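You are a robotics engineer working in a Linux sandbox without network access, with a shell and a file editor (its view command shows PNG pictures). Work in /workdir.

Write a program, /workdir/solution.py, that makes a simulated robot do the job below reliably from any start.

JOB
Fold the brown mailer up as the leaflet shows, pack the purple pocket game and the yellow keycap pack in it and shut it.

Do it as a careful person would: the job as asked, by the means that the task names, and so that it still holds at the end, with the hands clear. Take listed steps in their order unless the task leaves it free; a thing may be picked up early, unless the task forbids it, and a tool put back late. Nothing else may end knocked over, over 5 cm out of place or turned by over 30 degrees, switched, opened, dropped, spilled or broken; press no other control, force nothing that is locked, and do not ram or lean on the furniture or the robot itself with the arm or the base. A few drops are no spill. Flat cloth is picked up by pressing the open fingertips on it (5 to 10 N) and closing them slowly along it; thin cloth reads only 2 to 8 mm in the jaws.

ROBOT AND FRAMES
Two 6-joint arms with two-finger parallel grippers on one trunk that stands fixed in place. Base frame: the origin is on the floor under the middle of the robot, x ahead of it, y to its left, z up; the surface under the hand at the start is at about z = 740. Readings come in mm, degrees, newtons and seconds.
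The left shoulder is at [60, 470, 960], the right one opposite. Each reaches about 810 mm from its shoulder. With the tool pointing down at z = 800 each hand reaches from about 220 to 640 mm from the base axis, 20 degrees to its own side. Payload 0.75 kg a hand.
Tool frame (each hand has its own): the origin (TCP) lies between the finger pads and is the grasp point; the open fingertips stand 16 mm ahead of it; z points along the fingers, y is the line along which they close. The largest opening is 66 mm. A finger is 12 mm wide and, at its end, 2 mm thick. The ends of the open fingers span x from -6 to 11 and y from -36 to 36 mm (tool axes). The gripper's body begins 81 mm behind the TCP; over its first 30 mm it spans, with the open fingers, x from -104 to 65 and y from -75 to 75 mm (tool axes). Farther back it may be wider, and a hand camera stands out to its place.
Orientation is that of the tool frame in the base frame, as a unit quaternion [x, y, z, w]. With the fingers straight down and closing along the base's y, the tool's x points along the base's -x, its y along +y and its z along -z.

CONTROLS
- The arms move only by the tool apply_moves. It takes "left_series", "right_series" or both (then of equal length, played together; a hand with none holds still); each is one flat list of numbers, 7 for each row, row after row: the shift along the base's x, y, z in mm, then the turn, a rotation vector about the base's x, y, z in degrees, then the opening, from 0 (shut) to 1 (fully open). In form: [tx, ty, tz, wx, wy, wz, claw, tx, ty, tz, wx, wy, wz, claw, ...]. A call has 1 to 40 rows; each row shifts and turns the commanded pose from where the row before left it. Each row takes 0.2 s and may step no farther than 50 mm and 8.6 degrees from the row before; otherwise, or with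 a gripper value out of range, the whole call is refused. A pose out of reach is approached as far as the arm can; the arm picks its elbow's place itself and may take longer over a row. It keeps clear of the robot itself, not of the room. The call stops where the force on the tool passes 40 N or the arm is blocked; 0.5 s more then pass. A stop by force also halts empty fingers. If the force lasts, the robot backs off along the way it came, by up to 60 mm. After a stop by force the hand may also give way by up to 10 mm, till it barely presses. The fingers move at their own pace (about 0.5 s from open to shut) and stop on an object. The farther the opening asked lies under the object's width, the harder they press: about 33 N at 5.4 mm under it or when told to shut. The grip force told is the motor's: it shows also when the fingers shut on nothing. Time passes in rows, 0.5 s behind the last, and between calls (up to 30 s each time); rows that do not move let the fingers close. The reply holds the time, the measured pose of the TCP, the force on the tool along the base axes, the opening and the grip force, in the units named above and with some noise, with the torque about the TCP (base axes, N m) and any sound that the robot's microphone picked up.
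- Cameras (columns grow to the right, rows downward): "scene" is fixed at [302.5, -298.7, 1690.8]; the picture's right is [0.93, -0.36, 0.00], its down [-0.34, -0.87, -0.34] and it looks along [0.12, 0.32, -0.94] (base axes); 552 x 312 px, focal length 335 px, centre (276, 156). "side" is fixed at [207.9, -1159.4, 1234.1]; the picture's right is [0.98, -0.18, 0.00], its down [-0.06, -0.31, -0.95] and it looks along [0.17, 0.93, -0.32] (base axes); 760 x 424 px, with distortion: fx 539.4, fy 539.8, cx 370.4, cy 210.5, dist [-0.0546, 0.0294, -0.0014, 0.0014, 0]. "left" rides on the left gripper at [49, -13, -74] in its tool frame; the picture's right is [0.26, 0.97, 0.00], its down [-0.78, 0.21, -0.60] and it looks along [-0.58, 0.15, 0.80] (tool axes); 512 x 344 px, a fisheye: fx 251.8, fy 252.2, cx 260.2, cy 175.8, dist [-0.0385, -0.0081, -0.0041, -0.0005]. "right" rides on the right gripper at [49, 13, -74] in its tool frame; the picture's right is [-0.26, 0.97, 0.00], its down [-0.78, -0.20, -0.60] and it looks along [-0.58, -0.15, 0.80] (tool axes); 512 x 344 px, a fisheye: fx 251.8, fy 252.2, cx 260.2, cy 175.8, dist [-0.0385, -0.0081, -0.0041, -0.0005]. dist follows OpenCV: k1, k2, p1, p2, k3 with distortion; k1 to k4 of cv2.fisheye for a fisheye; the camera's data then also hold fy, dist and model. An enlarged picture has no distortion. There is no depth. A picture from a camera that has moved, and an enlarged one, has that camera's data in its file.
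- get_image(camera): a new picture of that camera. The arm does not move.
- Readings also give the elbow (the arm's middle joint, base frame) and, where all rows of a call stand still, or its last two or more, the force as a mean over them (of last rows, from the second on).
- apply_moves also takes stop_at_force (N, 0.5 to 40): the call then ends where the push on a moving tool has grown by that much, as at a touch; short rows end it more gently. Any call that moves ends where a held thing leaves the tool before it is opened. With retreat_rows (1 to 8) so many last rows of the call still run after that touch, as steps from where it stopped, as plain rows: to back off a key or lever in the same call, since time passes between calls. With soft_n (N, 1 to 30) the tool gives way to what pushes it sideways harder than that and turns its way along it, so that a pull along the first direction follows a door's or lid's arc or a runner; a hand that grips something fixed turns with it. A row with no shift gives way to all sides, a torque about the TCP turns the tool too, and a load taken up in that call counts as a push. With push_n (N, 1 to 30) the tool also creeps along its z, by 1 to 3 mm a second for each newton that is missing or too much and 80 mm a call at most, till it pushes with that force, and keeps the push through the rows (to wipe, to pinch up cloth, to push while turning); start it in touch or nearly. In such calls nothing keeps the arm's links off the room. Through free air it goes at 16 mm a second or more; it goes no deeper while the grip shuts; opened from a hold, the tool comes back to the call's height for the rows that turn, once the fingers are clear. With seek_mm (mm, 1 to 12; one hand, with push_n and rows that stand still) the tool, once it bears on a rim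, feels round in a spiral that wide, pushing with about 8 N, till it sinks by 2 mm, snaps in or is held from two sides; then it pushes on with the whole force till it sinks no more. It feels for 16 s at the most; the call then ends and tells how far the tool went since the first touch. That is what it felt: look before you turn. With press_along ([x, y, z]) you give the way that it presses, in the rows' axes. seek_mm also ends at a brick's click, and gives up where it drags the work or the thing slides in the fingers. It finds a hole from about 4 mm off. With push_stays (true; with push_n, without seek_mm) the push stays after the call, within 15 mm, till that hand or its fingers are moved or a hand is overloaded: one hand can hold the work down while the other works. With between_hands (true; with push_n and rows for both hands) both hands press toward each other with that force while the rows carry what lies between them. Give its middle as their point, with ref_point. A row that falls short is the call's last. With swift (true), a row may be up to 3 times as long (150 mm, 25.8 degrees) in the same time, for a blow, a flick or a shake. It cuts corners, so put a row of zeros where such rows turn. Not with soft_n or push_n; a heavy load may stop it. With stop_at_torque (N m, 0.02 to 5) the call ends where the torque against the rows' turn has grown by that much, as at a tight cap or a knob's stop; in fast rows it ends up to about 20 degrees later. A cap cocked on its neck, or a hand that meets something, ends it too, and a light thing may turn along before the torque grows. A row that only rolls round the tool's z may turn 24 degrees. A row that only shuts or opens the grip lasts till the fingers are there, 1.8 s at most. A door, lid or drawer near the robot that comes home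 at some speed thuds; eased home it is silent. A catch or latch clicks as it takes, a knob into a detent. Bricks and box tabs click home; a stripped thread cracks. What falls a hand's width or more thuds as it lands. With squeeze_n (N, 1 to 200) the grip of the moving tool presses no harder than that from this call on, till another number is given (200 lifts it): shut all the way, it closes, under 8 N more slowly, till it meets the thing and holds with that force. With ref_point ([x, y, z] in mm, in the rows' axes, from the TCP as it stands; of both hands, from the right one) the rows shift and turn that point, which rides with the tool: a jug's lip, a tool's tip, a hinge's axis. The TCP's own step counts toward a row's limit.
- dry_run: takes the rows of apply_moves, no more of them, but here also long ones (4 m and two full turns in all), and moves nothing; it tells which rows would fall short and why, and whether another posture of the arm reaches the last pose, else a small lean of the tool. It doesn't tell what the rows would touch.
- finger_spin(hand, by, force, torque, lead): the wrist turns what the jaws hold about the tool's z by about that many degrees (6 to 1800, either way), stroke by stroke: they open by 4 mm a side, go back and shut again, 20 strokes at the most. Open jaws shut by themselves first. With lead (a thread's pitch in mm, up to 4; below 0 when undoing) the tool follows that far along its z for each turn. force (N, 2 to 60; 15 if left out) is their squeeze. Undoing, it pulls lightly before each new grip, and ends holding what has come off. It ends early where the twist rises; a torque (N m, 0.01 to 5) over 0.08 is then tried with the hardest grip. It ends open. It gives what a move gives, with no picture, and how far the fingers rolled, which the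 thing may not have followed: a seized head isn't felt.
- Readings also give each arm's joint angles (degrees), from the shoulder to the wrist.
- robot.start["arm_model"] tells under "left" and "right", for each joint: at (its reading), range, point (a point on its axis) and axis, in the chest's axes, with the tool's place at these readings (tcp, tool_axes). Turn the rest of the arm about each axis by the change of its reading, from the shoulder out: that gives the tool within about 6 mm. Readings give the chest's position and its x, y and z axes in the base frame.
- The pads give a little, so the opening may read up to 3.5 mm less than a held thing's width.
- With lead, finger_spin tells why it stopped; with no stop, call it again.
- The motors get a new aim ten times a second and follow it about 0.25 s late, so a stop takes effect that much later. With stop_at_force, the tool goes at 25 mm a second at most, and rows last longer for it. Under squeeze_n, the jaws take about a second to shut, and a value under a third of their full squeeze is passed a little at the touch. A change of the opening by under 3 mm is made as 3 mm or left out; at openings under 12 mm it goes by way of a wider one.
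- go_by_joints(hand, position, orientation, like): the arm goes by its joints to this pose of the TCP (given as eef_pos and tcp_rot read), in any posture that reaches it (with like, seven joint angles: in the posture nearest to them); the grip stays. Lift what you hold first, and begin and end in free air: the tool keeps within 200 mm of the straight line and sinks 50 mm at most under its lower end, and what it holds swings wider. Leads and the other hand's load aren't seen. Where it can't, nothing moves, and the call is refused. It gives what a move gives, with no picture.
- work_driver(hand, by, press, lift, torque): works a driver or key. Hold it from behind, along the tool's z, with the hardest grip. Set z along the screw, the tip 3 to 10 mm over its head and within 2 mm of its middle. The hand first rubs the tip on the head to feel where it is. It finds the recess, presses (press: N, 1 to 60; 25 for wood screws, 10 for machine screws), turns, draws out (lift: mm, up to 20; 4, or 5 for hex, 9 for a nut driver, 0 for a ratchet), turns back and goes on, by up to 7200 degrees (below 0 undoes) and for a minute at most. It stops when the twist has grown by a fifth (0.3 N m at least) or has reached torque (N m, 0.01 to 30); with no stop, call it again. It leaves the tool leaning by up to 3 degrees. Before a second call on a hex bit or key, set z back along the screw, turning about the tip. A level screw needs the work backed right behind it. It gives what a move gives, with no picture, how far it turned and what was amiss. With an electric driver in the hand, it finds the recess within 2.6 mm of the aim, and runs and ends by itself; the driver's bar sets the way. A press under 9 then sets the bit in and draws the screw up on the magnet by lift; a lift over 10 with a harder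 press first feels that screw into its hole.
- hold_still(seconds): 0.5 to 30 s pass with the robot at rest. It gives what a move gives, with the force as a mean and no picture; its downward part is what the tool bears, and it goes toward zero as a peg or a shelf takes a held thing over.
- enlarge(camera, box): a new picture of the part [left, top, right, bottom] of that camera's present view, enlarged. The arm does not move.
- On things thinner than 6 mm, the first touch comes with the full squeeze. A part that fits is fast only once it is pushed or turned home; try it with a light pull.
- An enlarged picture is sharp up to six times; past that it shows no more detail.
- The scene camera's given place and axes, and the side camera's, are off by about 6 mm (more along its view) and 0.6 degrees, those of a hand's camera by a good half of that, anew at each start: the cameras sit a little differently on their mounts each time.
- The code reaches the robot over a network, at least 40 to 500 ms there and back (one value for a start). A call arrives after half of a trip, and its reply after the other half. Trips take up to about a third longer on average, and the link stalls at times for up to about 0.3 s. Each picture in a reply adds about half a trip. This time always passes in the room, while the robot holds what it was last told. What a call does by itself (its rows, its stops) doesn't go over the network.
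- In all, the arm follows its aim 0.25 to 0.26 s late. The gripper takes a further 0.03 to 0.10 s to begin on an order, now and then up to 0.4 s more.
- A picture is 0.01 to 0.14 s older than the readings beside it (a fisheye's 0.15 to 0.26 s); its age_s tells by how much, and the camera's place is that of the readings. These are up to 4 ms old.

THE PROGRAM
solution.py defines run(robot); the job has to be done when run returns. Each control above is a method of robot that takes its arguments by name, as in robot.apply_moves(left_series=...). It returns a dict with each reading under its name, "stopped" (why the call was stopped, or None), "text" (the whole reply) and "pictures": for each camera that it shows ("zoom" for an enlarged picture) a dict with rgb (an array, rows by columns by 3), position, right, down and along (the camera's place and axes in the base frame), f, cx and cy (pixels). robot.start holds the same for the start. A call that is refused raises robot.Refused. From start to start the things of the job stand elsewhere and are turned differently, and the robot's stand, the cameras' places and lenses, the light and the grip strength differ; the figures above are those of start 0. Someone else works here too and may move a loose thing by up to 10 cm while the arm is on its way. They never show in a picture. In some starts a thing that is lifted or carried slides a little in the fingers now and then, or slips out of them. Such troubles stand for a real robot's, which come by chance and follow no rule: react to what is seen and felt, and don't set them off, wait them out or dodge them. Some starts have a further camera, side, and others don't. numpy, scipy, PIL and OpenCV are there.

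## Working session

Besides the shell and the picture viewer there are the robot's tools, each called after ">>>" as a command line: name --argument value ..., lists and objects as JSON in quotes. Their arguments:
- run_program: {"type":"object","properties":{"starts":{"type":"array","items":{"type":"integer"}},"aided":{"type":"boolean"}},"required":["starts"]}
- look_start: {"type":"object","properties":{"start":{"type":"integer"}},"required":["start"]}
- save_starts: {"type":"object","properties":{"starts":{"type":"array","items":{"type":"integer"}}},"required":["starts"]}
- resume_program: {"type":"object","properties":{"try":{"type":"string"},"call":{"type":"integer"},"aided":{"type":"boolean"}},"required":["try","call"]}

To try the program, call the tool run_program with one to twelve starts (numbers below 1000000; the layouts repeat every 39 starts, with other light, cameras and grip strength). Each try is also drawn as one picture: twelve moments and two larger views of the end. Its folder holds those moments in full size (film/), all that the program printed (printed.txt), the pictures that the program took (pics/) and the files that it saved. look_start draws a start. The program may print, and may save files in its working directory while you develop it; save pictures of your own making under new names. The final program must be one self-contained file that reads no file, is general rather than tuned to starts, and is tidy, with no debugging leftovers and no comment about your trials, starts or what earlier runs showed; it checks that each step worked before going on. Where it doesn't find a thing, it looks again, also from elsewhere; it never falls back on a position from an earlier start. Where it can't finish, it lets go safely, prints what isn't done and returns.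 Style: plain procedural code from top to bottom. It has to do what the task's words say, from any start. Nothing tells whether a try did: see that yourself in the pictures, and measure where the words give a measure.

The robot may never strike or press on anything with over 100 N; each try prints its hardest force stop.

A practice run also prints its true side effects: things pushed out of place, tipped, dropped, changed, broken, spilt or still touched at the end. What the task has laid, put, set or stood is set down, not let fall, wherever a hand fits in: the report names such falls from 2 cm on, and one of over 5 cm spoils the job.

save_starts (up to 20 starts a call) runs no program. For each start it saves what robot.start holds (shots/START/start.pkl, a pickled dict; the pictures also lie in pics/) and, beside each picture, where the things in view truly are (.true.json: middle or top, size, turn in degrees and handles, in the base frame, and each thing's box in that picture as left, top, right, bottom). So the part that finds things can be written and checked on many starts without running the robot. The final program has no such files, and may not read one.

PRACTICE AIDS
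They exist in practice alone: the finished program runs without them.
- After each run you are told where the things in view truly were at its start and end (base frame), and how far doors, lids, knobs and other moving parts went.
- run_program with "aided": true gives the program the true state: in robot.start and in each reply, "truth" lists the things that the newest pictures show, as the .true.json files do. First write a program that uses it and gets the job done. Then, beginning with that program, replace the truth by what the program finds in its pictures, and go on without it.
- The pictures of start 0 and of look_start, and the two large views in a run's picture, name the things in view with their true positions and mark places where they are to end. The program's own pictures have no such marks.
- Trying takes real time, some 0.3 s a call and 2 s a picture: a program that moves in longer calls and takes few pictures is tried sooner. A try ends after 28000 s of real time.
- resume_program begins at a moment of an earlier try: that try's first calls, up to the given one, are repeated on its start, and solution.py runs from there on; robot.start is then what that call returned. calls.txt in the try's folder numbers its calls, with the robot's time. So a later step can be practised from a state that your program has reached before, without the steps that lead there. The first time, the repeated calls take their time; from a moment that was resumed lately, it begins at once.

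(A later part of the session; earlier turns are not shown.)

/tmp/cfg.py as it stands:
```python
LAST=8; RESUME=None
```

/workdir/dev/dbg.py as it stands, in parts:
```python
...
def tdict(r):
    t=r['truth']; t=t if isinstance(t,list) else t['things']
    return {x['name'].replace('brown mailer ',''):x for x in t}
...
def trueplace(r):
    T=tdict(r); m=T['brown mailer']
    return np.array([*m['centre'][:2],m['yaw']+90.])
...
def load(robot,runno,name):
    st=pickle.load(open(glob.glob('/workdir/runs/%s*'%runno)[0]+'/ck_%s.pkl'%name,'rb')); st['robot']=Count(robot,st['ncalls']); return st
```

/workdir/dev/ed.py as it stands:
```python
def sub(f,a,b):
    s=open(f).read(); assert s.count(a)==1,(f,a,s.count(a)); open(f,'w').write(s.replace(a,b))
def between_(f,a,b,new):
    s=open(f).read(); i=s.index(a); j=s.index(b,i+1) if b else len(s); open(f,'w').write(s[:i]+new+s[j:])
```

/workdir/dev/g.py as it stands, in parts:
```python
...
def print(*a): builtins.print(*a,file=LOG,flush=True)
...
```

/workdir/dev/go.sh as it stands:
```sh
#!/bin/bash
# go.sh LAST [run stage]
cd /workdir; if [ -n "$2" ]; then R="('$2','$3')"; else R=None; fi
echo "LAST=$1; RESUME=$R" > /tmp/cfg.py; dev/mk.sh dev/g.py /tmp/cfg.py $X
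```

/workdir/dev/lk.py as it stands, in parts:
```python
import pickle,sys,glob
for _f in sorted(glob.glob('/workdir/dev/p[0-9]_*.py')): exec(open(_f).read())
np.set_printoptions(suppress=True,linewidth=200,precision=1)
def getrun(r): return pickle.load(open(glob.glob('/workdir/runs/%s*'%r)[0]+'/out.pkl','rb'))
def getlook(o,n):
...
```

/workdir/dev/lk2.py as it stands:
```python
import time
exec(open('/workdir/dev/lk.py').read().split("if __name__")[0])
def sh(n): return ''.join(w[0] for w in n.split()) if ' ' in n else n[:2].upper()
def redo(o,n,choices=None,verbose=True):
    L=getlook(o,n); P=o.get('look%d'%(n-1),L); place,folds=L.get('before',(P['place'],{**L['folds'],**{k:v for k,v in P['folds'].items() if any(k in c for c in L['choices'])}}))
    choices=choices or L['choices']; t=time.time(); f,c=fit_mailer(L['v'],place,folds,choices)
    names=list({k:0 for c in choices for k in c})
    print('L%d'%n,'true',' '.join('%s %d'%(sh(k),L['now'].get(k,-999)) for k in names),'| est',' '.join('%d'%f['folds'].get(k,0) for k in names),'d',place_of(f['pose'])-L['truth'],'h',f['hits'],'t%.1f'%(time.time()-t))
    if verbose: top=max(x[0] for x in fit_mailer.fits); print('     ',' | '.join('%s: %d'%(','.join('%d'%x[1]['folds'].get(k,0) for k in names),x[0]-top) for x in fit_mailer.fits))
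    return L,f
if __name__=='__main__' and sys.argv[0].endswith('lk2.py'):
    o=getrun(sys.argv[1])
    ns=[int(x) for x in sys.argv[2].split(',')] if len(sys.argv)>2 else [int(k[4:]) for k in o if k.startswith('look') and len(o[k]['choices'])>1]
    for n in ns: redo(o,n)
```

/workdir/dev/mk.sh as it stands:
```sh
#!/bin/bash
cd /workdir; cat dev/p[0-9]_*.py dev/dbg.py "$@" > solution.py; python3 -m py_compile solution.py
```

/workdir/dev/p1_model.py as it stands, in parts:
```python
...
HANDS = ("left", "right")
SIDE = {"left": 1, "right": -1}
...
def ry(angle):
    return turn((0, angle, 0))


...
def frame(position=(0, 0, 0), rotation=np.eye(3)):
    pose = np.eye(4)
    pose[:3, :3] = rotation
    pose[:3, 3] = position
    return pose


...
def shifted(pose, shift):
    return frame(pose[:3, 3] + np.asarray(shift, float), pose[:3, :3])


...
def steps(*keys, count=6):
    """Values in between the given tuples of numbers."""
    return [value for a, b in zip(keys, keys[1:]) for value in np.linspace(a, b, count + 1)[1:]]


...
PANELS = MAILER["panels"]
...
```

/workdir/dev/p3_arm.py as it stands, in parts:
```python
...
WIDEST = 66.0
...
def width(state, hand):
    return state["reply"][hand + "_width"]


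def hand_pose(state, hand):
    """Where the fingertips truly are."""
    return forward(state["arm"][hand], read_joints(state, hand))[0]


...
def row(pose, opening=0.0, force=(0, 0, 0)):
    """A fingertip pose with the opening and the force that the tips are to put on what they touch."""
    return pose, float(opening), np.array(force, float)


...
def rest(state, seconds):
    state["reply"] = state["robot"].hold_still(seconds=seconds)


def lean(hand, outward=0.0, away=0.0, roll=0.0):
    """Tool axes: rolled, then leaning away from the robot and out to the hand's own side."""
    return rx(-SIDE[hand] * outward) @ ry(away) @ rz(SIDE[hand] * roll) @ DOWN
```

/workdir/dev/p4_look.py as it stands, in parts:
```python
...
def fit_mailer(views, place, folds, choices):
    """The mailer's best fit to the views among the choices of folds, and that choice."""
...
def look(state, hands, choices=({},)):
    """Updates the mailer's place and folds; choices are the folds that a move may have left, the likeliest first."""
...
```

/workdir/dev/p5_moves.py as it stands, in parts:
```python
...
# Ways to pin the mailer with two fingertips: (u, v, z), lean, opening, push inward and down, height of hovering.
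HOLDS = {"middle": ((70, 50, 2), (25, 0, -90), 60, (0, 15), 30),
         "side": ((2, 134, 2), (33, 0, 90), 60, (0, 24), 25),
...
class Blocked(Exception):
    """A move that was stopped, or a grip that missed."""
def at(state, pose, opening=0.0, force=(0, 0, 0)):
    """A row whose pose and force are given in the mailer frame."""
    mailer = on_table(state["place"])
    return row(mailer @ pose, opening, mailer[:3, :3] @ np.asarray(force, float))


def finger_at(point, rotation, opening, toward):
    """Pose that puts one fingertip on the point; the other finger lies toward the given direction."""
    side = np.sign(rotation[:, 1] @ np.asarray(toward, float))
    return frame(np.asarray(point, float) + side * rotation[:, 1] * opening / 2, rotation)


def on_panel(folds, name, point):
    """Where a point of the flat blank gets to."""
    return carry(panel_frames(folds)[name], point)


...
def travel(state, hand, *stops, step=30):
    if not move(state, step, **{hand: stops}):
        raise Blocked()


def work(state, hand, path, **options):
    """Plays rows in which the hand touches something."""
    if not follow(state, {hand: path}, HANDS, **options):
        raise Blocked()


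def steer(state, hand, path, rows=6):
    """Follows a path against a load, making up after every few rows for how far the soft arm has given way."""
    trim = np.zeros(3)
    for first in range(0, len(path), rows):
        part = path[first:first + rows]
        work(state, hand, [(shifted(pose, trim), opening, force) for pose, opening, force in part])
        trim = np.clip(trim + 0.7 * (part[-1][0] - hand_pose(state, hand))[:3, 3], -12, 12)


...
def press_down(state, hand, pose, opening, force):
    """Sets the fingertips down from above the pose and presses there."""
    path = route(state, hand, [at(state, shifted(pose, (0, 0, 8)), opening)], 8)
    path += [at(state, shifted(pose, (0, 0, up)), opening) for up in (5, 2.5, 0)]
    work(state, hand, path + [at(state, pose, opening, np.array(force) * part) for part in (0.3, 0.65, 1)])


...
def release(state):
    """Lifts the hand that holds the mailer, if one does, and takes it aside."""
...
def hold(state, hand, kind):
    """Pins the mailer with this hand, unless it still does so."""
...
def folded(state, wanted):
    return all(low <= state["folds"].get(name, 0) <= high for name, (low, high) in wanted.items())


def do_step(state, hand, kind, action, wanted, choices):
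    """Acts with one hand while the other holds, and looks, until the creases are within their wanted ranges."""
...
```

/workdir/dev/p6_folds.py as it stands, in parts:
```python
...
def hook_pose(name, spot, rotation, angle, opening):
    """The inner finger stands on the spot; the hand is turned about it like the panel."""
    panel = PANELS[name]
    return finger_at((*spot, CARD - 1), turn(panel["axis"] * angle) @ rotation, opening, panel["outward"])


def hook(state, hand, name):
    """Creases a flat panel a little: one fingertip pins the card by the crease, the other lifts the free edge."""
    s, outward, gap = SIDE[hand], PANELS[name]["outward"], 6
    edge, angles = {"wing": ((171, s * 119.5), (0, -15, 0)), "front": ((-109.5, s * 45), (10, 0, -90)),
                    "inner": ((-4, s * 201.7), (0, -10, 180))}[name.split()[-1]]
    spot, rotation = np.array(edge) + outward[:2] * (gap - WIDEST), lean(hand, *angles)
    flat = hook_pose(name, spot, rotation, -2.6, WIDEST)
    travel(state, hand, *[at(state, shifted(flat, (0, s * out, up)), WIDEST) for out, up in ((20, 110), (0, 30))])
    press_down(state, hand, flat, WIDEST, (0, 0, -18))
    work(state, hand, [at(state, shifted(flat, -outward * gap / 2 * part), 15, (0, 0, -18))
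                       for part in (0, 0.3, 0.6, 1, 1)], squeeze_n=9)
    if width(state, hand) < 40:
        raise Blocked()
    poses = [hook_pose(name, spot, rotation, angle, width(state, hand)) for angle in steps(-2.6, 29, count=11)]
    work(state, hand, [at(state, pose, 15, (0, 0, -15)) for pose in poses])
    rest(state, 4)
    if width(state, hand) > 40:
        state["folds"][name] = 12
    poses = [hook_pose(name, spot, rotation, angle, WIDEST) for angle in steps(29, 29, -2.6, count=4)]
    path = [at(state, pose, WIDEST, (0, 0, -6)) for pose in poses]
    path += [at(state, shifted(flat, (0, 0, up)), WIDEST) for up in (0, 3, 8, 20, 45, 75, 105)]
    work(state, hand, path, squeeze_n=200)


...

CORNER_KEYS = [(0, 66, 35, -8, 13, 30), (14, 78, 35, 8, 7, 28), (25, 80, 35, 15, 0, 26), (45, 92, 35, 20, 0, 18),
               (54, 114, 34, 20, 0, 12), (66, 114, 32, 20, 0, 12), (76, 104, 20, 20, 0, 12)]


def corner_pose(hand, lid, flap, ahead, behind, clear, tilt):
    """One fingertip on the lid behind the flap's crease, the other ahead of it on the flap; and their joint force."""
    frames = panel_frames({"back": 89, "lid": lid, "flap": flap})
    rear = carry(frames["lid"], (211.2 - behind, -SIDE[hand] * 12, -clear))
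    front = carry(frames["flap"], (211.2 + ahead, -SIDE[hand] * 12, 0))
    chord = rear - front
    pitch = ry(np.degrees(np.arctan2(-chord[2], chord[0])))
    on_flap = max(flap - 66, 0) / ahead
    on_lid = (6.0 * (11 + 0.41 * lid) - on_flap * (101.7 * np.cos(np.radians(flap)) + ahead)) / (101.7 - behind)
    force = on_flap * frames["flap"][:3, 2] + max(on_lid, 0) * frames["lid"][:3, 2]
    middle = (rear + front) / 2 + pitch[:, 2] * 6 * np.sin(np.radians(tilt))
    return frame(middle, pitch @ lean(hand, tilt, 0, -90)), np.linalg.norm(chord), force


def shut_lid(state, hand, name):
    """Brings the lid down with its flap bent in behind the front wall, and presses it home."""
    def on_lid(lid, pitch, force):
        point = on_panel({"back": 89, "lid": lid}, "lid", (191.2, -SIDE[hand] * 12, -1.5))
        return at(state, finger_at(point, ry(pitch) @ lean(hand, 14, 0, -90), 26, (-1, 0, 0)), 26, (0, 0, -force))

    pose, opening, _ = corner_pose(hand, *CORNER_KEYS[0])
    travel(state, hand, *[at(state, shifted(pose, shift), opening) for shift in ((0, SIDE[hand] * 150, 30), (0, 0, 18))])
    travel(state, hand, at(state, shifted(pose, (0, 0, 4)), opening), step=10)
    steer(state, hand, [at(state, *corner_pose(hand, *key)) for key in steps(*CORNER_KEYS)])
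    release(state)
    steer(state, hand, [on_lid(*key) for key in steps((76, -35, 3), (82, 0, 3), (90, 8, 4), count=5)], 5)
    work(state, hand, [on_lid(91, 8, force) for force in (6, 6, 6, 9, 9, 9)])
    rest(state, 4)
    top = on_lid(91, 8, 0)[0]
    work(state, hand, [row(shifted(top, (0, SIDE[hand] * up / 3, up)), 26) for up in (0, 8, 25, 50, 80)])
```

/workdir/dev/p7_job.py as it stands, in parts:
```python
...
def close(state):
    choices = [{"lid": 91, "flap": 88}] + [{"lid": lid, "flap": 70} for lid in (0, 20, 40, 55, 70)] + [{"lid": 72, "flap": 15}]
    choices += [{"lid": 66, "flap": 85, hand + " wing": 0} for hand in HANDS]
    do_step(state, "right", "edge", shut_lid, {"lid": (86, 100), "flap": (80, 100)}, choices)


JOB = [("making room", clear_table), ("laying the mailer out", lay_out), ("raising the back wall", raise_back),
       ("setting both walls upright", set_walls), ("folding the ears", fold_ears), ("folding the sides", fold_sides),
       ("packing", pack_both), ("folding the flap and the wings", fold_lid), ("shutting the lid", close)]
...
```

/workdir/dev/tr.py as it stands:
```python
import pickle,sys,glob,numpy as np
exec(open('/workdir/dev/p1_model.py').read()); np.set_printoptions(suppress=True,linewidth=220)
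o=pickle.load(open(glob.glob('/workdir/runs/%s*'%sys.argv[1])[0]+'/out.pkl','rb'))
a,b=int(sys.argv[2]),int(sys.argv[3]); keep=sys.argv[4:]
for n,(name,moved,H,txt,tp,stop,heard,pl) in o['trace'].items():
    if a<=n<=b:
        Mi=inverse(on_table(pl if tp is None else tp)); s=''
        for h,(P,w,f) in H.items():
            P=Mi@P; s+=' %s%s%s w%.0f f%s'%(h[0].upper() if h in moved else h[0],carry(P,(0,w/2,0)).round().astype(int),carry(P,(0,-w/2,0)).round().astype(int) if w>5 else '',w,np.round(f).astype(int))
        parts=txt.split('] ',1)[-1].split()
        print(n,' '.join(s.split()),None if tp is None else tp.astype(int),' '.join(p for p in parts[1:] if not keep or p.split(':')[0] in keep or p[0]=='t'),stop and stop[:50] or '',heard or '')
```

```bash
cd /workdir/dev; sed -i "s#glob.glob('/workdir/runs/%s\*'%sys.argv\[1\])\[0\]#sorted(glob.glob('/workdir/runs/%s*'%sys.argv[1]))[0]#" tr.py; sed -i "s#glob.glob('/workdir/runs/%s\*'%r)\[0\]#sorted(glob.glob('/workdir/runs/%s*'%r))[0]#" lk.py; sed -i "s#glob.glob('/workdir/runs/%s\*'%runno)\[0\]#sorted(glob.glob('/workdir/runs/%s*'%runno))[0]#" dbg.py
cat > /tmp/e.py <<'EOF'
import sys; sys.path.insert(0,'/workdir/dev')
from ed import *
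sub('tr.py',"        for h,(P,w,f) in H.items():\n","        for h,(P,w,f) in H.items():\n            if ('-l' in keep and h=='left') or ('-r' in keep and h=='right'): continue\n")
EOF
python3 /tmp/e.py; python3 tr.py 074_start1 33 66 B -l; python3 tr.py 074_start24 106 111 lw -r;python3 tr.py 074_start24 155 190 F -r | grep -v "16[0-9]\]\|17[0-9]\]"; python3 tr.py 074_start36 113 128 F -r | grep -v "16[0-9]\]\|17[0-9]\]"
```

```text
33 R[ 44 -48 33][104 -47 33] w60 f[-1 -2 0] [ 292 -172   18] t0  
37 R[ 45 -47 5][105 -46 6] w61 f[-2 -1 21] [ 293 -171   18] t0  
41 R[ 38 -32 5][ 95 -49 5] w60 f[-2 2 15] [268 -92   9] t0  
45 R[ 31 -104 79][ 88 -121 79] w60 f[3 2 0] [271 -93   8] t0  
46 R[ 12 -162 174][ 73 -188 170] w66 f[0 0 0] [271 -93   8] t0  
47 R[ 41 -46 31][101 -45 31] w60 f[-1 0 -1] [271 -93   8] t0  
51 R[ 44 -46 6][104 -45 6] w60 f[ 4 3 17] [272 -91   8] t0  
55 R[ 42 -39 6][101 -50 5] w60 f[-3 3 13] [266 -79   3] t0  
59 R[ 45 -42 5][103 -53 6] w60 f[ 1 -2 12] [274 -77   1] t0  
63 R[ 43 -43 5][102 -54 5] w60 f[ 0 0 14] [269 -80   3] t0  
106 L[173 122 31][173 56 34] w66 f[-2 1 0] [281  55  17] t0  
107 L[175 122 1][175 57 4] w66 f[ 4 -5 16] [281  55  17] t0  
108 L[176 121 1][175 61 4] w60 f[ 2 0 17] [281  55  17] t0  
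109 L[172 86 13][172 71 5] w18 f[ 3 -4 2] [281  55  17] t0  
110 l[172 86 11][171 73 4] w14 f[ 0 -2 3] [281  55  17] t0  
111 L[169 129 103][170 63 106] w66 f[ 1 -2 0] [282  54  16] t0  
155 L[-47 47 31][-113 46 28] w66 f[-2 5 -1] [377   7   0] t0  
156 L[-48 46 4][-113 46 1] w66 f[ 1 -3 18] [377   7   0] t0  
157 L[-51 46 3][-112 46 1] w61 f[-4 2 16] [377   7   0] t0  
158 L[-59 50 4][-74 51 12] w17 f[-3 5 3] [376   7   1] t0  
159 l[-62 51 4][-74 51 10] w14 f[ 2 -2 4] [376   7   1] t0  
160 L[-47 46 106][-113 46 103] w66 f[ 2 -3 0] [377   6   0] t0  
165 L[-46 44 32][-112 45 29] w66 f[-4 5 -1] [377   6   0] t0  
166 L[-47 46 3][-112 46 0] w65 f[ 6 -10 16] [377   6   0] t0  
167 L[-52 46 3][-108 47 1] w56 f[ 0 -3 17] [377   6   0] t0  
168 L[-58 47 4][-72 47 12] w16 f[ 2 -2 2] [376   6   0] t0  
169 l[-58 48 4][-72 48 11] w16 f[ 5 -4 6] [376   6   0] t0  
170 L[-49 46 104][-115 47 101] w66 f[ 1 -1 -1] [377   5   0] t0  
175 L[-48 45 33][-114 45 30] w66 f[-4 6 0] [377   5   0] t0  
176 L[-47 45 4][-112 45 1] w66 f[ 5 -6 16] [377   5   0] t0  
177 L[-52 45 3][-106 46 1] w55 f[ 1 -6 12] [377   5   0] t0  
178 L[-52 44 4][-80 44 18] w32 f[ 6 -6 6] [377   5   0] t0 F:4  
179 l[-56 47 4][-71 47 12] w16 f[ 1 -1 6] [376   5   0] t0 F:4  
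180 L[-49 45 102][-115 45 99] w66 f[ 1 -2 -1] [378   5   0] t0 F:4  
185 L[-49 46 29][-115 46 26] w66 f[-1 3 -2] [378   4   0] t0 F:4  
186 L[-48 47 3][-114 47 0] w66 f[ 2 -3 17] [378   4   0] t0 F:4  
187 L[-51 46 3][-106 47 1] w55 f[ 2 -4 12] [377   5   0] t0 F:4  
188 L[-49 47 2][-97 48 29] w55 f[-8 8 19] [377   4   0] t0 F:35  
189 l[-49 47 2][-97 48 29] w55 f[-7 7 18] [377   4   0] t0 F:34  
190 L[-48 47 102][-114 47 100] w66 f[-2 4 -2] [378   4   0] t0 F:15  
113 L[-50 48 32][-116 48 29] w66 f[-3 4 0] [388  -2   1] t0  
114 L[-50 49 3][-115 48 0] w65 f[ 5 -5 15] [388  -2   1] t0  
115 L[-52 49 3][-106 49 1] w54 f[ 2 -2 15] [388  -2   1] t0  
116 L[-54 49 5][-78 49 17] w27 f[ 2 -1 6] [387  -2   1] t0 F:6  
117 l[-60 50 5][-73 50 12] w15 f[1 0 6] [387  -2   1] t0 F:5  
118 L[-48 47 105][-114 47 102] w66 f[ 1 -4 0] [387  -2   1] t0 F:6  
123 L[-50 49 32][-116 49 30] w66 f[-2 4 -1] [388  -2   1] t0 F:6  
124 L[-48 49 4][-114 49 1] w66 f[ 3 -5 16] [388  -2   1] t0 F:6  
125 L[-51 49 4][-106 50 1] w55 f[ 1 -3 12] [387  -2   1] t0 F:6  
126 L[-49 49 3][-97 50 29] w55 f[-8 8 19] [387  -2   1] t0 F:37  
127 l[-49 50 3][-97 50 29] w55 f[-6 6 17] [387  -3   1] t0 F:37  
128 L[-49 47 105][-115 47 102] w66 f[ 0 -1 -2] [388  -3   1] t0 F:16  
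```

```bash
cd /workdir/dev; cat > /tmp/x.py <<'EOF'
def trial(state,hand,name,down,sq,pitch,angles,top=10):
    s, outward, gap = SIDE[hand], PANELS[name]["outward"], 6
    edge=(-109.5, s * 45)
    spot, rotation = np.array(edge) + outward[:2] * (gap - WIDEST), lean(hand, *angles)
    flat = hook_pose(name, spot, rotation, pitch, WIDEST)
    travel(state, hand, at(state, shifted(flat, (0, 0, 30)), WIDEST))
    press_down(state, hand, flat, WIDEST, (0, 0, -down))
    work(state, hand, [at(state, shifted(flat, -outward * gap / 2 * part), 15, (0, 0, -down)) for part in (0, 0.3, 0.6, 1, 1)], squeeze_n=sq)
    w0=width(state,hand); f0=state['reply'][hand+'_force'][2]
    poses = [hook_pose(name, spot, rotation, angle, max(w0,50)) for angle in steps(pitch, top, count=4)]
    work(state, hand, [at(state, pose, 15, (0, 0, -down+3)) for pose in poses]); w1=width(state,hand)
    rest(state, 4); w2=width(state,hand); F=tdict(state['reply']).get('front wall',{}).get('now')
    poses = [hook_pose(name, spot, rotation, angle, WIDEST) for angle in steps(top, top, -2.6, count=3)]
    work(state, hand, [at(state, pose, WIDEST, (0, 0, -6)) for pose in poses]+[at(state, shifted(flat, (0, 0, up)), WIDEST) for up in (0, 3, 8, 20)], squeeze_n=200)
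    return '%.0f/%.0f/%.0f f%d F%s'%(w0,w1,w2,f0,F and round(F))
def test(state):
    hold(state,'right','side'); travel(state,'left',at(state,frame((-80,65,110),lean('left',10,0,-90)),WIDEST))
    V=[(18,9,-2.6,(10,0,-90)),(25,9,-2.6,(10,0,-90)),(25,14,-2.6,(10,0,-90)),(18,14,-2.6,(10,0,-90)),(22,10,-3.8,(10,0,-90)),(22,10,-1.4,(10,0,-90)),(22,10,-2.6,(0,0,-90)),(22,10,-2.6,(22,0,-90))]
    R={v:[] for v in V}
    for rep in range(3):
        for v in V: R[v].append(trial(state,'left','front',*v))
        state['place']=trueplace(state['robot'].last)+(2.6,-1,0) if 0 else state['place']
        look(state,[])
    for v in V: builtins.print(v,R[v])
JOB[3]=('t',test)
EOF
X=/tmp/x.py ./go.sh 3 074_start24 2
```

```text
(no output)
```

>>> resume_program --try "074_start24" --call 143 --aided true

```text
start 24: the program ran to its end; ended at 523 s after 74 calls; force stops 1, the hardest at 40 N; side effects: mailer right side is still touched; picture: runs/075_start24/film.png
truly, at the start (base frame, mm): brown mailer middle [296.0, -11.0, 741.0], turned -55.0 degrees; purple pocket game middle [323.0, 333.0, 748.0], turned 6.0 degrees; brown mailer inside top [299.0, -9.0, 743.0], turned -55.0 degrees; yellow keycap pack middle [263.0, -246.0, 748.0], turned 148.0 degrees; brown mailer right front ear middle [289.0, -141.0, 741.0], turned to -0.0 degrees (shut 90.0, open 0.0); brown mailer right wall top middle [377.0, -130.0, 741.0], turned to 0.0 degrees (shut 90.0, open 0.0); brown mailer right outer wall middle [359.0, -103.0, 741.0], turned to -0.0 degrees (shut 90.0, open 0.0); brown mailer right inner wall middle [395.0, -155.0, 741.0], turned to 0.0 degrees (shut 90.0, open 0.0); brown mailer left outer wall middle [232.0, 81.0, 741.0], turned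 to -0.0 degrees (shut 90.0, open 0.0); brown mailer left back ear middle [303.0, 119.0, 741.0], turned to 0.0 degrees (shut 90.0, open 0.0); brown mailer left wall top middle [214.0, 107.0, 741.0], turned to 0.0 degrees (shut 90.0, open 0.0); brown mailer left inner wall middle [197.0, 133.0, 741.0], turned to 0.0 degrees (shut 90.0, open 0.0); brown mailer front wall middle [229.0, -57.0, 741.0], turned to 0.0 degrees (shut 90.0, open 0.0); brown mailer back wall middle [363.0, 35.0, 741.0], turned to -0.0 degrees (shut 90.0, open 0.0); brown mailer left front ear middle [172.0, 28.0, 741.0], turned to -0.0 degrees (shut 90.0, open 0.0); brown mailer right back ear middle [420.0, -51.0, 741.0], turned to 0.0 degrees (shut 90.0, open 0.0)
truly, at the end (base frame, mm): brown mailer middle [388.0, -1.0, 742.0], turned -93.0 degrees; purple pocket game middle [375.0, 426.0, 748.0], turned -90.0 degrees; brown mailer inside top [392.0, -1.0, 743.0], turned -93.0 degrees; yellow keycap pack middle [386.0, -423.0, 748.0], turned -90.0 degrees; brown mailer right wall top middle [380.0, -145.0, 742.0], turned to 1.5 degrees (shut 90.0, open 0.0); brown mailer right outer wall middle [382.0, -113.0, 741.0], turned to -0.1 degrees (shut 90.0, open 0.0); brown mailer right inner wall middle [379.0, -176.0, 743.0], turned to 0.7 degrees (shut 90.0, open 0.0); brown mailer left front ear middle [314.0, 106.0, 742.0], turned to 0.5 degrees (shut 90.0, open 0.0); brown mailer front wall middle [307.0, 3.0, 742.0], turned to 0.0 degrees (shut 90.0, open 0.0); brown mailer right back ear middle [442.0, -107.0, 768.0], turned to -0.9 degrees (shut 90.0, open 0.0); brown mailer right front ear middle [303.0, -99.0, 742.0], turned to 1.0 degrees (shut 90.0, open 0.0); brown mailer left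 outer wall middle [394.0, 111.0, 742.0], turned to 0.5 degrees (shut 90.0, open 0.0); brown mailer left wall top middle [395.0, 143.0, 742.0], turned to -0.1 degrees (shut 90.0, open 0.0); brown mailer right lid wing middle [462.0, -98.0, 847.0], turned to 1.0 degrees (shut 90.0, open 0.0); brown mailer left inner wall middle [397.0, 174.0, 742.0], turned to -0.0 degrees (shut 90.0, open 0.0); brown mailer back wall middle [448.0, -4.0, 769.0], turned to 75.2 degrees (shut 90.0, open 0.0)
truly, parts that move: brown mailer right front ear turns from 90 (shut) to 0 (open) degrees: -0 at the start, -0 to 1.4 on the way, 1 at the end; brown mailer right wall top turns from 90 (shut) to 0 (open) degrees: 0 at the start, -0.5 to 2 on the way, 1.5 at the end; brown mailer right outer wall turns from 90 (shut) to 0 (open) degrees: -0 at the start, -0.3 to 1.3 on the way, -0.1 at the end; brown mailer right inner wall turns from 90 (shut) to 0 (open) degrees: 0 at the start, 0 to 0.9 on the way, 0.7 at the end; brown mailer left outer wall turns from 90 (shut) to 0 (open) degrees: -0 at the start, -0.1 to 0.8 on the way, 0.5 at the end; brown mailer left back ear turns from 90 (shut) to 0 (open) degrees: 0 at the start, -5.3 to 0.6 on the way, -0.9 at the end; brown mailer left wall top turns from 90 (shut) to 0 (open) degrees: 0 at the start, -0.1 to 0.1 on the way, -0.1 at the end; brown mailer left inner wall turns from 90 (shut) to 0 (open) degrees: 0 at the start, 0 to 0 on the way, -0 at the end
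FAILED in 3: <run_path>.Blocked retries {} ['scene', 'right', 'left', 'side'] left
```

```bash
cd /workdir/dev; grep -v '^  File\|^    ' ../runs/075*/log.txt | cut -c1-150; python3 tr.py 075 153 217 F -r | awk '{print}' | cut -c1-90 | grep -v " 3[0-9]\]\| 2[0-9]\]\["
```

```text
  L17 [379   6   0] h606 d[ 2.  -0.8 -0.1] t0 
  L18 [379   6   0] h586 d[ 2.2 -0.7 -0.1] t0 
  L19 [387   0  -2] h406 d[ 2.3 -0.3 -0.3] t0 
   STOP 217 stopped in row 2 (left hand): the force on the tool passed its limit at 40 N (the readings
Traceback (most recent call last):
<run_path>.Blocked

155 L[-43 68 107][-109 68 107] w66 f[-2 3 0] [377   7   0] t0  
157 L[-48 47 4][-113 47 1] w66 f[-1 2 14] [377   6   0] t0  
158 L[-51 47 3][-107 48 1] w56 f[ 4 -8 7] [377   6   0] t0  
159 L[-51 47 3][-105 48 13] w55 f[-7 7 16] [377   6   0] t0 F:12  
160 l[-51 47 3][-105 48 13] w55 f[-5 5 17] [377   6   0] t0 F:12  
161 L[-48 44 18][-114 44 15] w66 f[ 2 -3 -1] [378   6   0] t0  
163 L[-48 48 3][-113 48 0] w65 f[ 5 -7 17] [378   5   0] t0  
164 L[-51 48 3][-110 48 1] w59 f[-1 -1 20] [377   5   0] t0  
165 L[-53 46 3][-88 47 9] w36 f[ 6 -7 12] [377   6   0] t0  
166 l[-57 50 4][-73 50 6] w16 f[10 -8 14] [375   6   1] t0  
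169 L[-51 49 3][-116 48 1] w65 f[ 6 -12 20] [379   4   0] t0  
170 L[-53 49 3][-105 50 1] w52 f[ 6 -9 21] [378   4   0] t0  
171 L[-53 49 4][-104 50 13] w52 f[-6 4 22] [378   4   0] t0 F:12  
172 l[-53 49 4][-104 50 13] w52 f[-5 3 24] [378   4   0] t0 F:12  
173 L[-53 49 18][-119 48 15] w66 f[ 0 0 -1] [381   3  -1] t0  
175 L[-52 48 3][-117 47 0] w66 f[ 2 -4 13] [380   3  -1] t0  
176 L[-57 49 3][-106 49 1] w50 f[ 1 -3 16] [380   3  -1] t0  
177 L[-55 49 4][-104 49 13] w50 f[-10 9 18] [380   3  -1] t0 F:12  
178 l[-56 48 4][-105 48 13] w50 f[-6 5 18] [380   3  -1] t0 F:12  
181 L[-54 53 4][-119 51 0] w65 f[ 2 0 17] [382   2  -1] t0  
182 L[-64 51 3][-117 50 0] w53 f[-2 0 21] [381   2  -1] t0  
183 L[-65 52 3][-87 52 7] w22 f[ 0 -1 9] [381   2  -1] t0  
184 l[-67 53 4][-83 52 6] w16 f[ 4 -3 11] [381   2  -1] t0  
187 L[-56 50 3][-122 49 1] w66 f[ 3 -7 17] [384   1  -2] t0  
188 L[-56 51 3][-106 50 2] w50 f[ 7 -8 13] [383   1  -2] t0  
189 L[-61 53 4][-85 53 7] w24 f[ 6 -5 8] [383   2  -1] t0  
190 l[-65 54 4][-80 54 6] w16 f[ 5 -3 11] [382   2  -1] t0  
193 L[-56 50 2][-121 48 -1] w65 f[ 3 -3 13] [384   1  -2] t0  
194 L[-60 50 1][-107 49 -1] w47 f[ 7 -8 14] [384   1  -2] t0  
195 L[-61 51 2][-85 50 6] w24 f[ 5 -6 7] [383   1  -2] t0  
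196 l[-64 53 2][-80 53 4] w16 f[ 4 -1 10] [383   1  -1] t0  
197 L[-59 50 18][-125 48 16] w66 f[ 2 -5 -2] [386   0  -2] t0  
199 L[-58 52 5][-124 49 2] w66 f[ 4 -3 15] [386   0  -2] t0  
200 L[-61 51 5][-120 50 3] w59 f[ 0 -2 22] [385   0  -2] t0  
201 L[-62 52 6][-95 51 11] w34 f[ 8 -6 11] [385   0  -2] t0  
202 l[-71 54 5][-87 53 8] w16 f[ 8 -4 13] [385   0  -2] t0  
207 L[-48 46 3][-113 47 1] w66 f[ 3 -7 14] [385   0  -2] t0  
208 L[-51 46 3][-112 46 1] w60 f[-1 -2 15] [385   0  -2] t0  
209 L[-51 47 3][-105 48 12] w54 f[-5 4 10] [385   0  -2] t0 F:11  
210 l[-51 47 4][-104 48 13] w54 f[-4 3 11] [385   0  -2] t0 F:11  
211 L[-49 45 18][-115 46 15] w66 f[ 0 -2 -2] [386   0  -2] t0  
213 L[-50 47 3][-116 47 0] w66 f[ 2 -6 14] [386   0  -2] t0  
214 L[-52 46 3][-108 48 1] w56 f[ 5 -9 19] [385   1  -2] t0  
215 L[-52 47 3][-89 48 9] w37 f[ 5 -6 12] [384   1  -2] t0  
216 l[-60 50 3][-76 50 6] w16 f[ 6 -2 12] [383   1  -2] t0  
217 L[-62 50 4][-112 50 14] w51 f[-2 4 0] [388  -1  -3] t0 stopped in row 2 (left hand): t
```

```bash
cd /workdir/dev; cat > /tmp/e.py <<'EOF'
import sys; sys.path.insert(0,'/workdir/dev')
from ed import *
sub('p5_moves.py','"middle": ((70, 50, 2), (25, 0, -90), 60, (0, 15), 30)','"ear": ((78, 98, 2), (25, 0, -90), 40, (0, 15), 30)')
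s=open('p7_job.py').read().replace('"middle"','"ear"'); open('p7_job.py','w').write(s)
sub('p6_folds.py','squeeze_n=9)','squeeze_n=13)')
sub('p6_folds.py','''    if width(state, hand) > 40:
        state["folds"][name] = 12
''','''    if width(state, hand) < 40:
        raise Blocked()
    state["folds"][name] = 12
''')
sub('p5_moves.py','def steer(state, hand, path, rows=6):','def steer(state, hand, path, rows=6, most=50):')
sub('p5_moves.py','''        trim = np.clip(trim + 0.7 * (part[-1][0] - hand_pose(state, hand))[:3, 3], -12, 12)
''','''        miss = (part[-1][0] - hand_pose(state, hand))[:3, 3]
        if abs(miss[2]) > most:
            raise Blocked()
        trim = np.clip(trim + 0.7 * miss, -12, 12)
''')
between_('p6_folds.py','CORNER_KEYS =','def corner_pose','''CORNER_KEYS = [(0, 66, 35, -8, 13, 30), (14, 78, 35, 8, 7, 28), (25, 80, 35, 15, 0, 26), (45, 92, 35, 20, 0, 18),
               (54, 112, 34, 20, 0, 12), (68, 111, 29, 20, 0, 12), (70, 97, 24, 20, 0, 12), (76, 92, 18, 20, 0, 12)]


''')
between_('p6_folds.py','def shut_lid',None,'''def tuck_flap(state, hand):
    """Brings the lid down with its flap bent in behind the front wall, and lets the flap spring against that wall."""
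    pose, opening, _ = corner_pose(hand, *CORNER_KEYS[0])
    travel(state, hand, *[at(state, shifted(pose, shift), opening) for shift in ((0, SIDE[hand] * 150, 30), (0, 0, 18))])
    travel(state, hand, at(state, shifted(pose, (0, 0, 4)), opening), step=10)
    steer(state, hand, [at(state, *corner_pose(hand, *key)) for key in steps(*CORNER_KEYS)])


def shut_lid(state, hand, name):
    """Tucks the flap in, unless it is in already, and presses the lid home."""
    def on_lid(lid, pitch, force):
        point = on_panel({"back": 89, "lid": lid}, "lid", (191.2, -SIDE[hand] * 12, -1.5))
        return at(state, finger_at(point, ry(pitch) @ lean(hand, 14, 0, -90), 26, (-1, 0, 0)), 26, (0, 0, -force))

    start = (76, -35, 3)
    if folded(state, {"lid": (58, 100), "flap": (85, 120)}):
        start = (state["folds"]["lid"] - 5, -15, 0)
        travel(state, hand, *[row(shifted(on_lid(*start)[0], (0, 0, up)), 26) for up in (70, 10)])
    else:
        tuck_flap(state, hand)
    release(state)
    steer(state, hand, [on_lid(*key) for key in steps(start, (82, 0, 3), (90, 8, 4), count=5)], 5, 9)
    work(state, hand, [on_lid(91, 8, force) for force in (6, 6, 6, 9, 9, 9)])
    rest(state, 4)
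    top = on_lid(91, 8, 0)[0]
    work(state, hand, [row(shifted(top, (0, SIDE[hand] * up / 3, up)), 26) for up in (0, 8, 25, 50, 80)])
''')
between_('p7_job.py','    choices = [{"lid": 91','    do_step(state, "right", "edge"','''    choices = [{"lid": lid, "flap": flap} for lid, flap in
               ((91, 88), (79, 94), (68, 103), (0, 70), (20, 70), (38, 70), (52, 70), (62, 70), (72, 15))]
    choices += [{"lid": 66, "flap": 95, hand + " wing": 0} for hand in HANDS]
''')
EOF
python3 /tmp/e.py
cat > /tmp/t.py <<'EOF'
exec(open('/workdir/dev/lk2.py').read())
choices = [{"lid": lid, "flap": flap} for lid, flap in ((91, 88), (79, 94), (68, 103), (0, 70), (20, 70), (38, 70), (52, 70), (62, 70), (72, 15))]
choices += [{"lid": 66, "flap": 95, hand + " wing": 0} for hand in HANDS]
for r in ('074_start27','074_start36','074_start13','074_start24','074_start33','073_start21','073_start22'):
    o=getrun(r); n=max(int(k[4:]) for k in o if k.startswith('look')); L,f=redo(o,n,choices,False); top=max(x[0] for x in fit_mailer.fits); print('    ',[(int(x[1]['folds']['lid']),int(x[0]-top)) for x in fit_mailer.fits[:3]])
EOF
OMP_NUM_THREADS=1 python3 /tmp/t.py; grep "CK 7" ../runs/074_start36/log.txt; ./go.sh 8 074_start36 7
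```

```text
L44 true LI -999 FL -999 lw 92 rw 92 | est 71 106 89 83 d [-0.9  2.1  0.1] h 675 t1.5
     [(86, -2210), (71, -9), (71, 0)]
L41 true LI -999 FL -999 lw 91 rw 93 | est 68 106 87 92 d [3.1 3.3 0.2] h 586 t1.5
     [(87, -1382), (69, -523), (68, 0)]
L43 true LI -999 FL -999 lw 92 rw 93 | est 90 86 94 93 d [ 3.7  5.3 -0.2] h 593 t1.5
     [(90, 0), (88, -119), (64, -3277)]
L58 true LI -999 FL -999 lw 93 rw 88 | est 89 86 90 81 d [1.6 0.  0. ] h 755 t1.5
     [(89, 0), (87, -101), (85, -181)]
L39 true LI -999 FL -999 lw 89 rw 88 | est 87 87 83 86 d [-5.2 -0.8 -0.4] h 723 t1.6
     [(87, 0), (86, -110), (86, -117)]
L39 true LI -999 FL -999 lw 91 rw 91 | est 91 88 86 87 d [ 4.6 -0.3 -0.8] h 601 t1.4
     [(91, 0), (87, -145), (67, -3521)]
L47 true LI -999 FL -999 lw 88 rw 92 | est 86 88 90 84 d [2.3 2.1 0.1] h 682 t1.3
     [(86, 0), (86, -100), (86, -97)]
CK 7 377 t 968.8
```

```bash
cd /workdir; ls; ls dev; wc -l dev/p*.py; cat dev/go.sh
```

```text
__pycache__
dev
pics
runs
shots
solution.py
start0
D.pkl
arm1.py
arm2.py
cal1.py
cal2.py
cal3.py
cal4.py
cal5.py
cal6.py
cal7.py
cal8.py
cal9.py
calopt.py
dbg.py
dry.py
e1.py
e10.py
e11.py
e12.py
e13.py
e14.py
e15.py
e16.py
e17.py
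e18.py
e19.py
e2.py
e20.py
e21.py
e22.py
e23.py
e24.py
e25.py
e26.py
e27.py
e28.py
e29.py
e3.py
e4.py
e5.py
e6.py
e7.py
e8.py
e9.py
ears.py
ed.py
f1.py
fr.pkl
g.py
geo.py
go.sh
items0.py
lib0.py
lid.py
lk.py
lk2.py
m.png
mk.sh
mont.py
off.py
old_p1.py
old_p2.py
old_p3.py
old_p3b.py
old_p4.py
outl.py
p1_model.py
p2_vision.py
p3_arm.py
p4_look.py
p5_moves.py
p6_folds.py
p7_job.py
pk.py
plt.py
rect.png
sd.py
side.py
t.py
t2.py
tab.py
tops.py
tr.py
x4_moves.py
  166 dev/p1_model.py
  226 dev/p2_vision.py
  264 dev/p3_arm.py
  239 dev/p4_look.py
  187 dev/p5_moves.py
  300 dev/p6_folds.py
  221 dev/p7_job.py
   10 dev/pk.py
   13 dev/plt.py
 1626 total
#!/bin/bash
# go.sh LAST [run stage]
cd /workdir; if [ -n "$2" ]; then R="('$2','$3')"; else R=None; fi
echo "LAST=$1; RESUME=$R" > /tmp/cfg.py; dev/mk.sh dev/g.py /tmp/cfg.py $X
```

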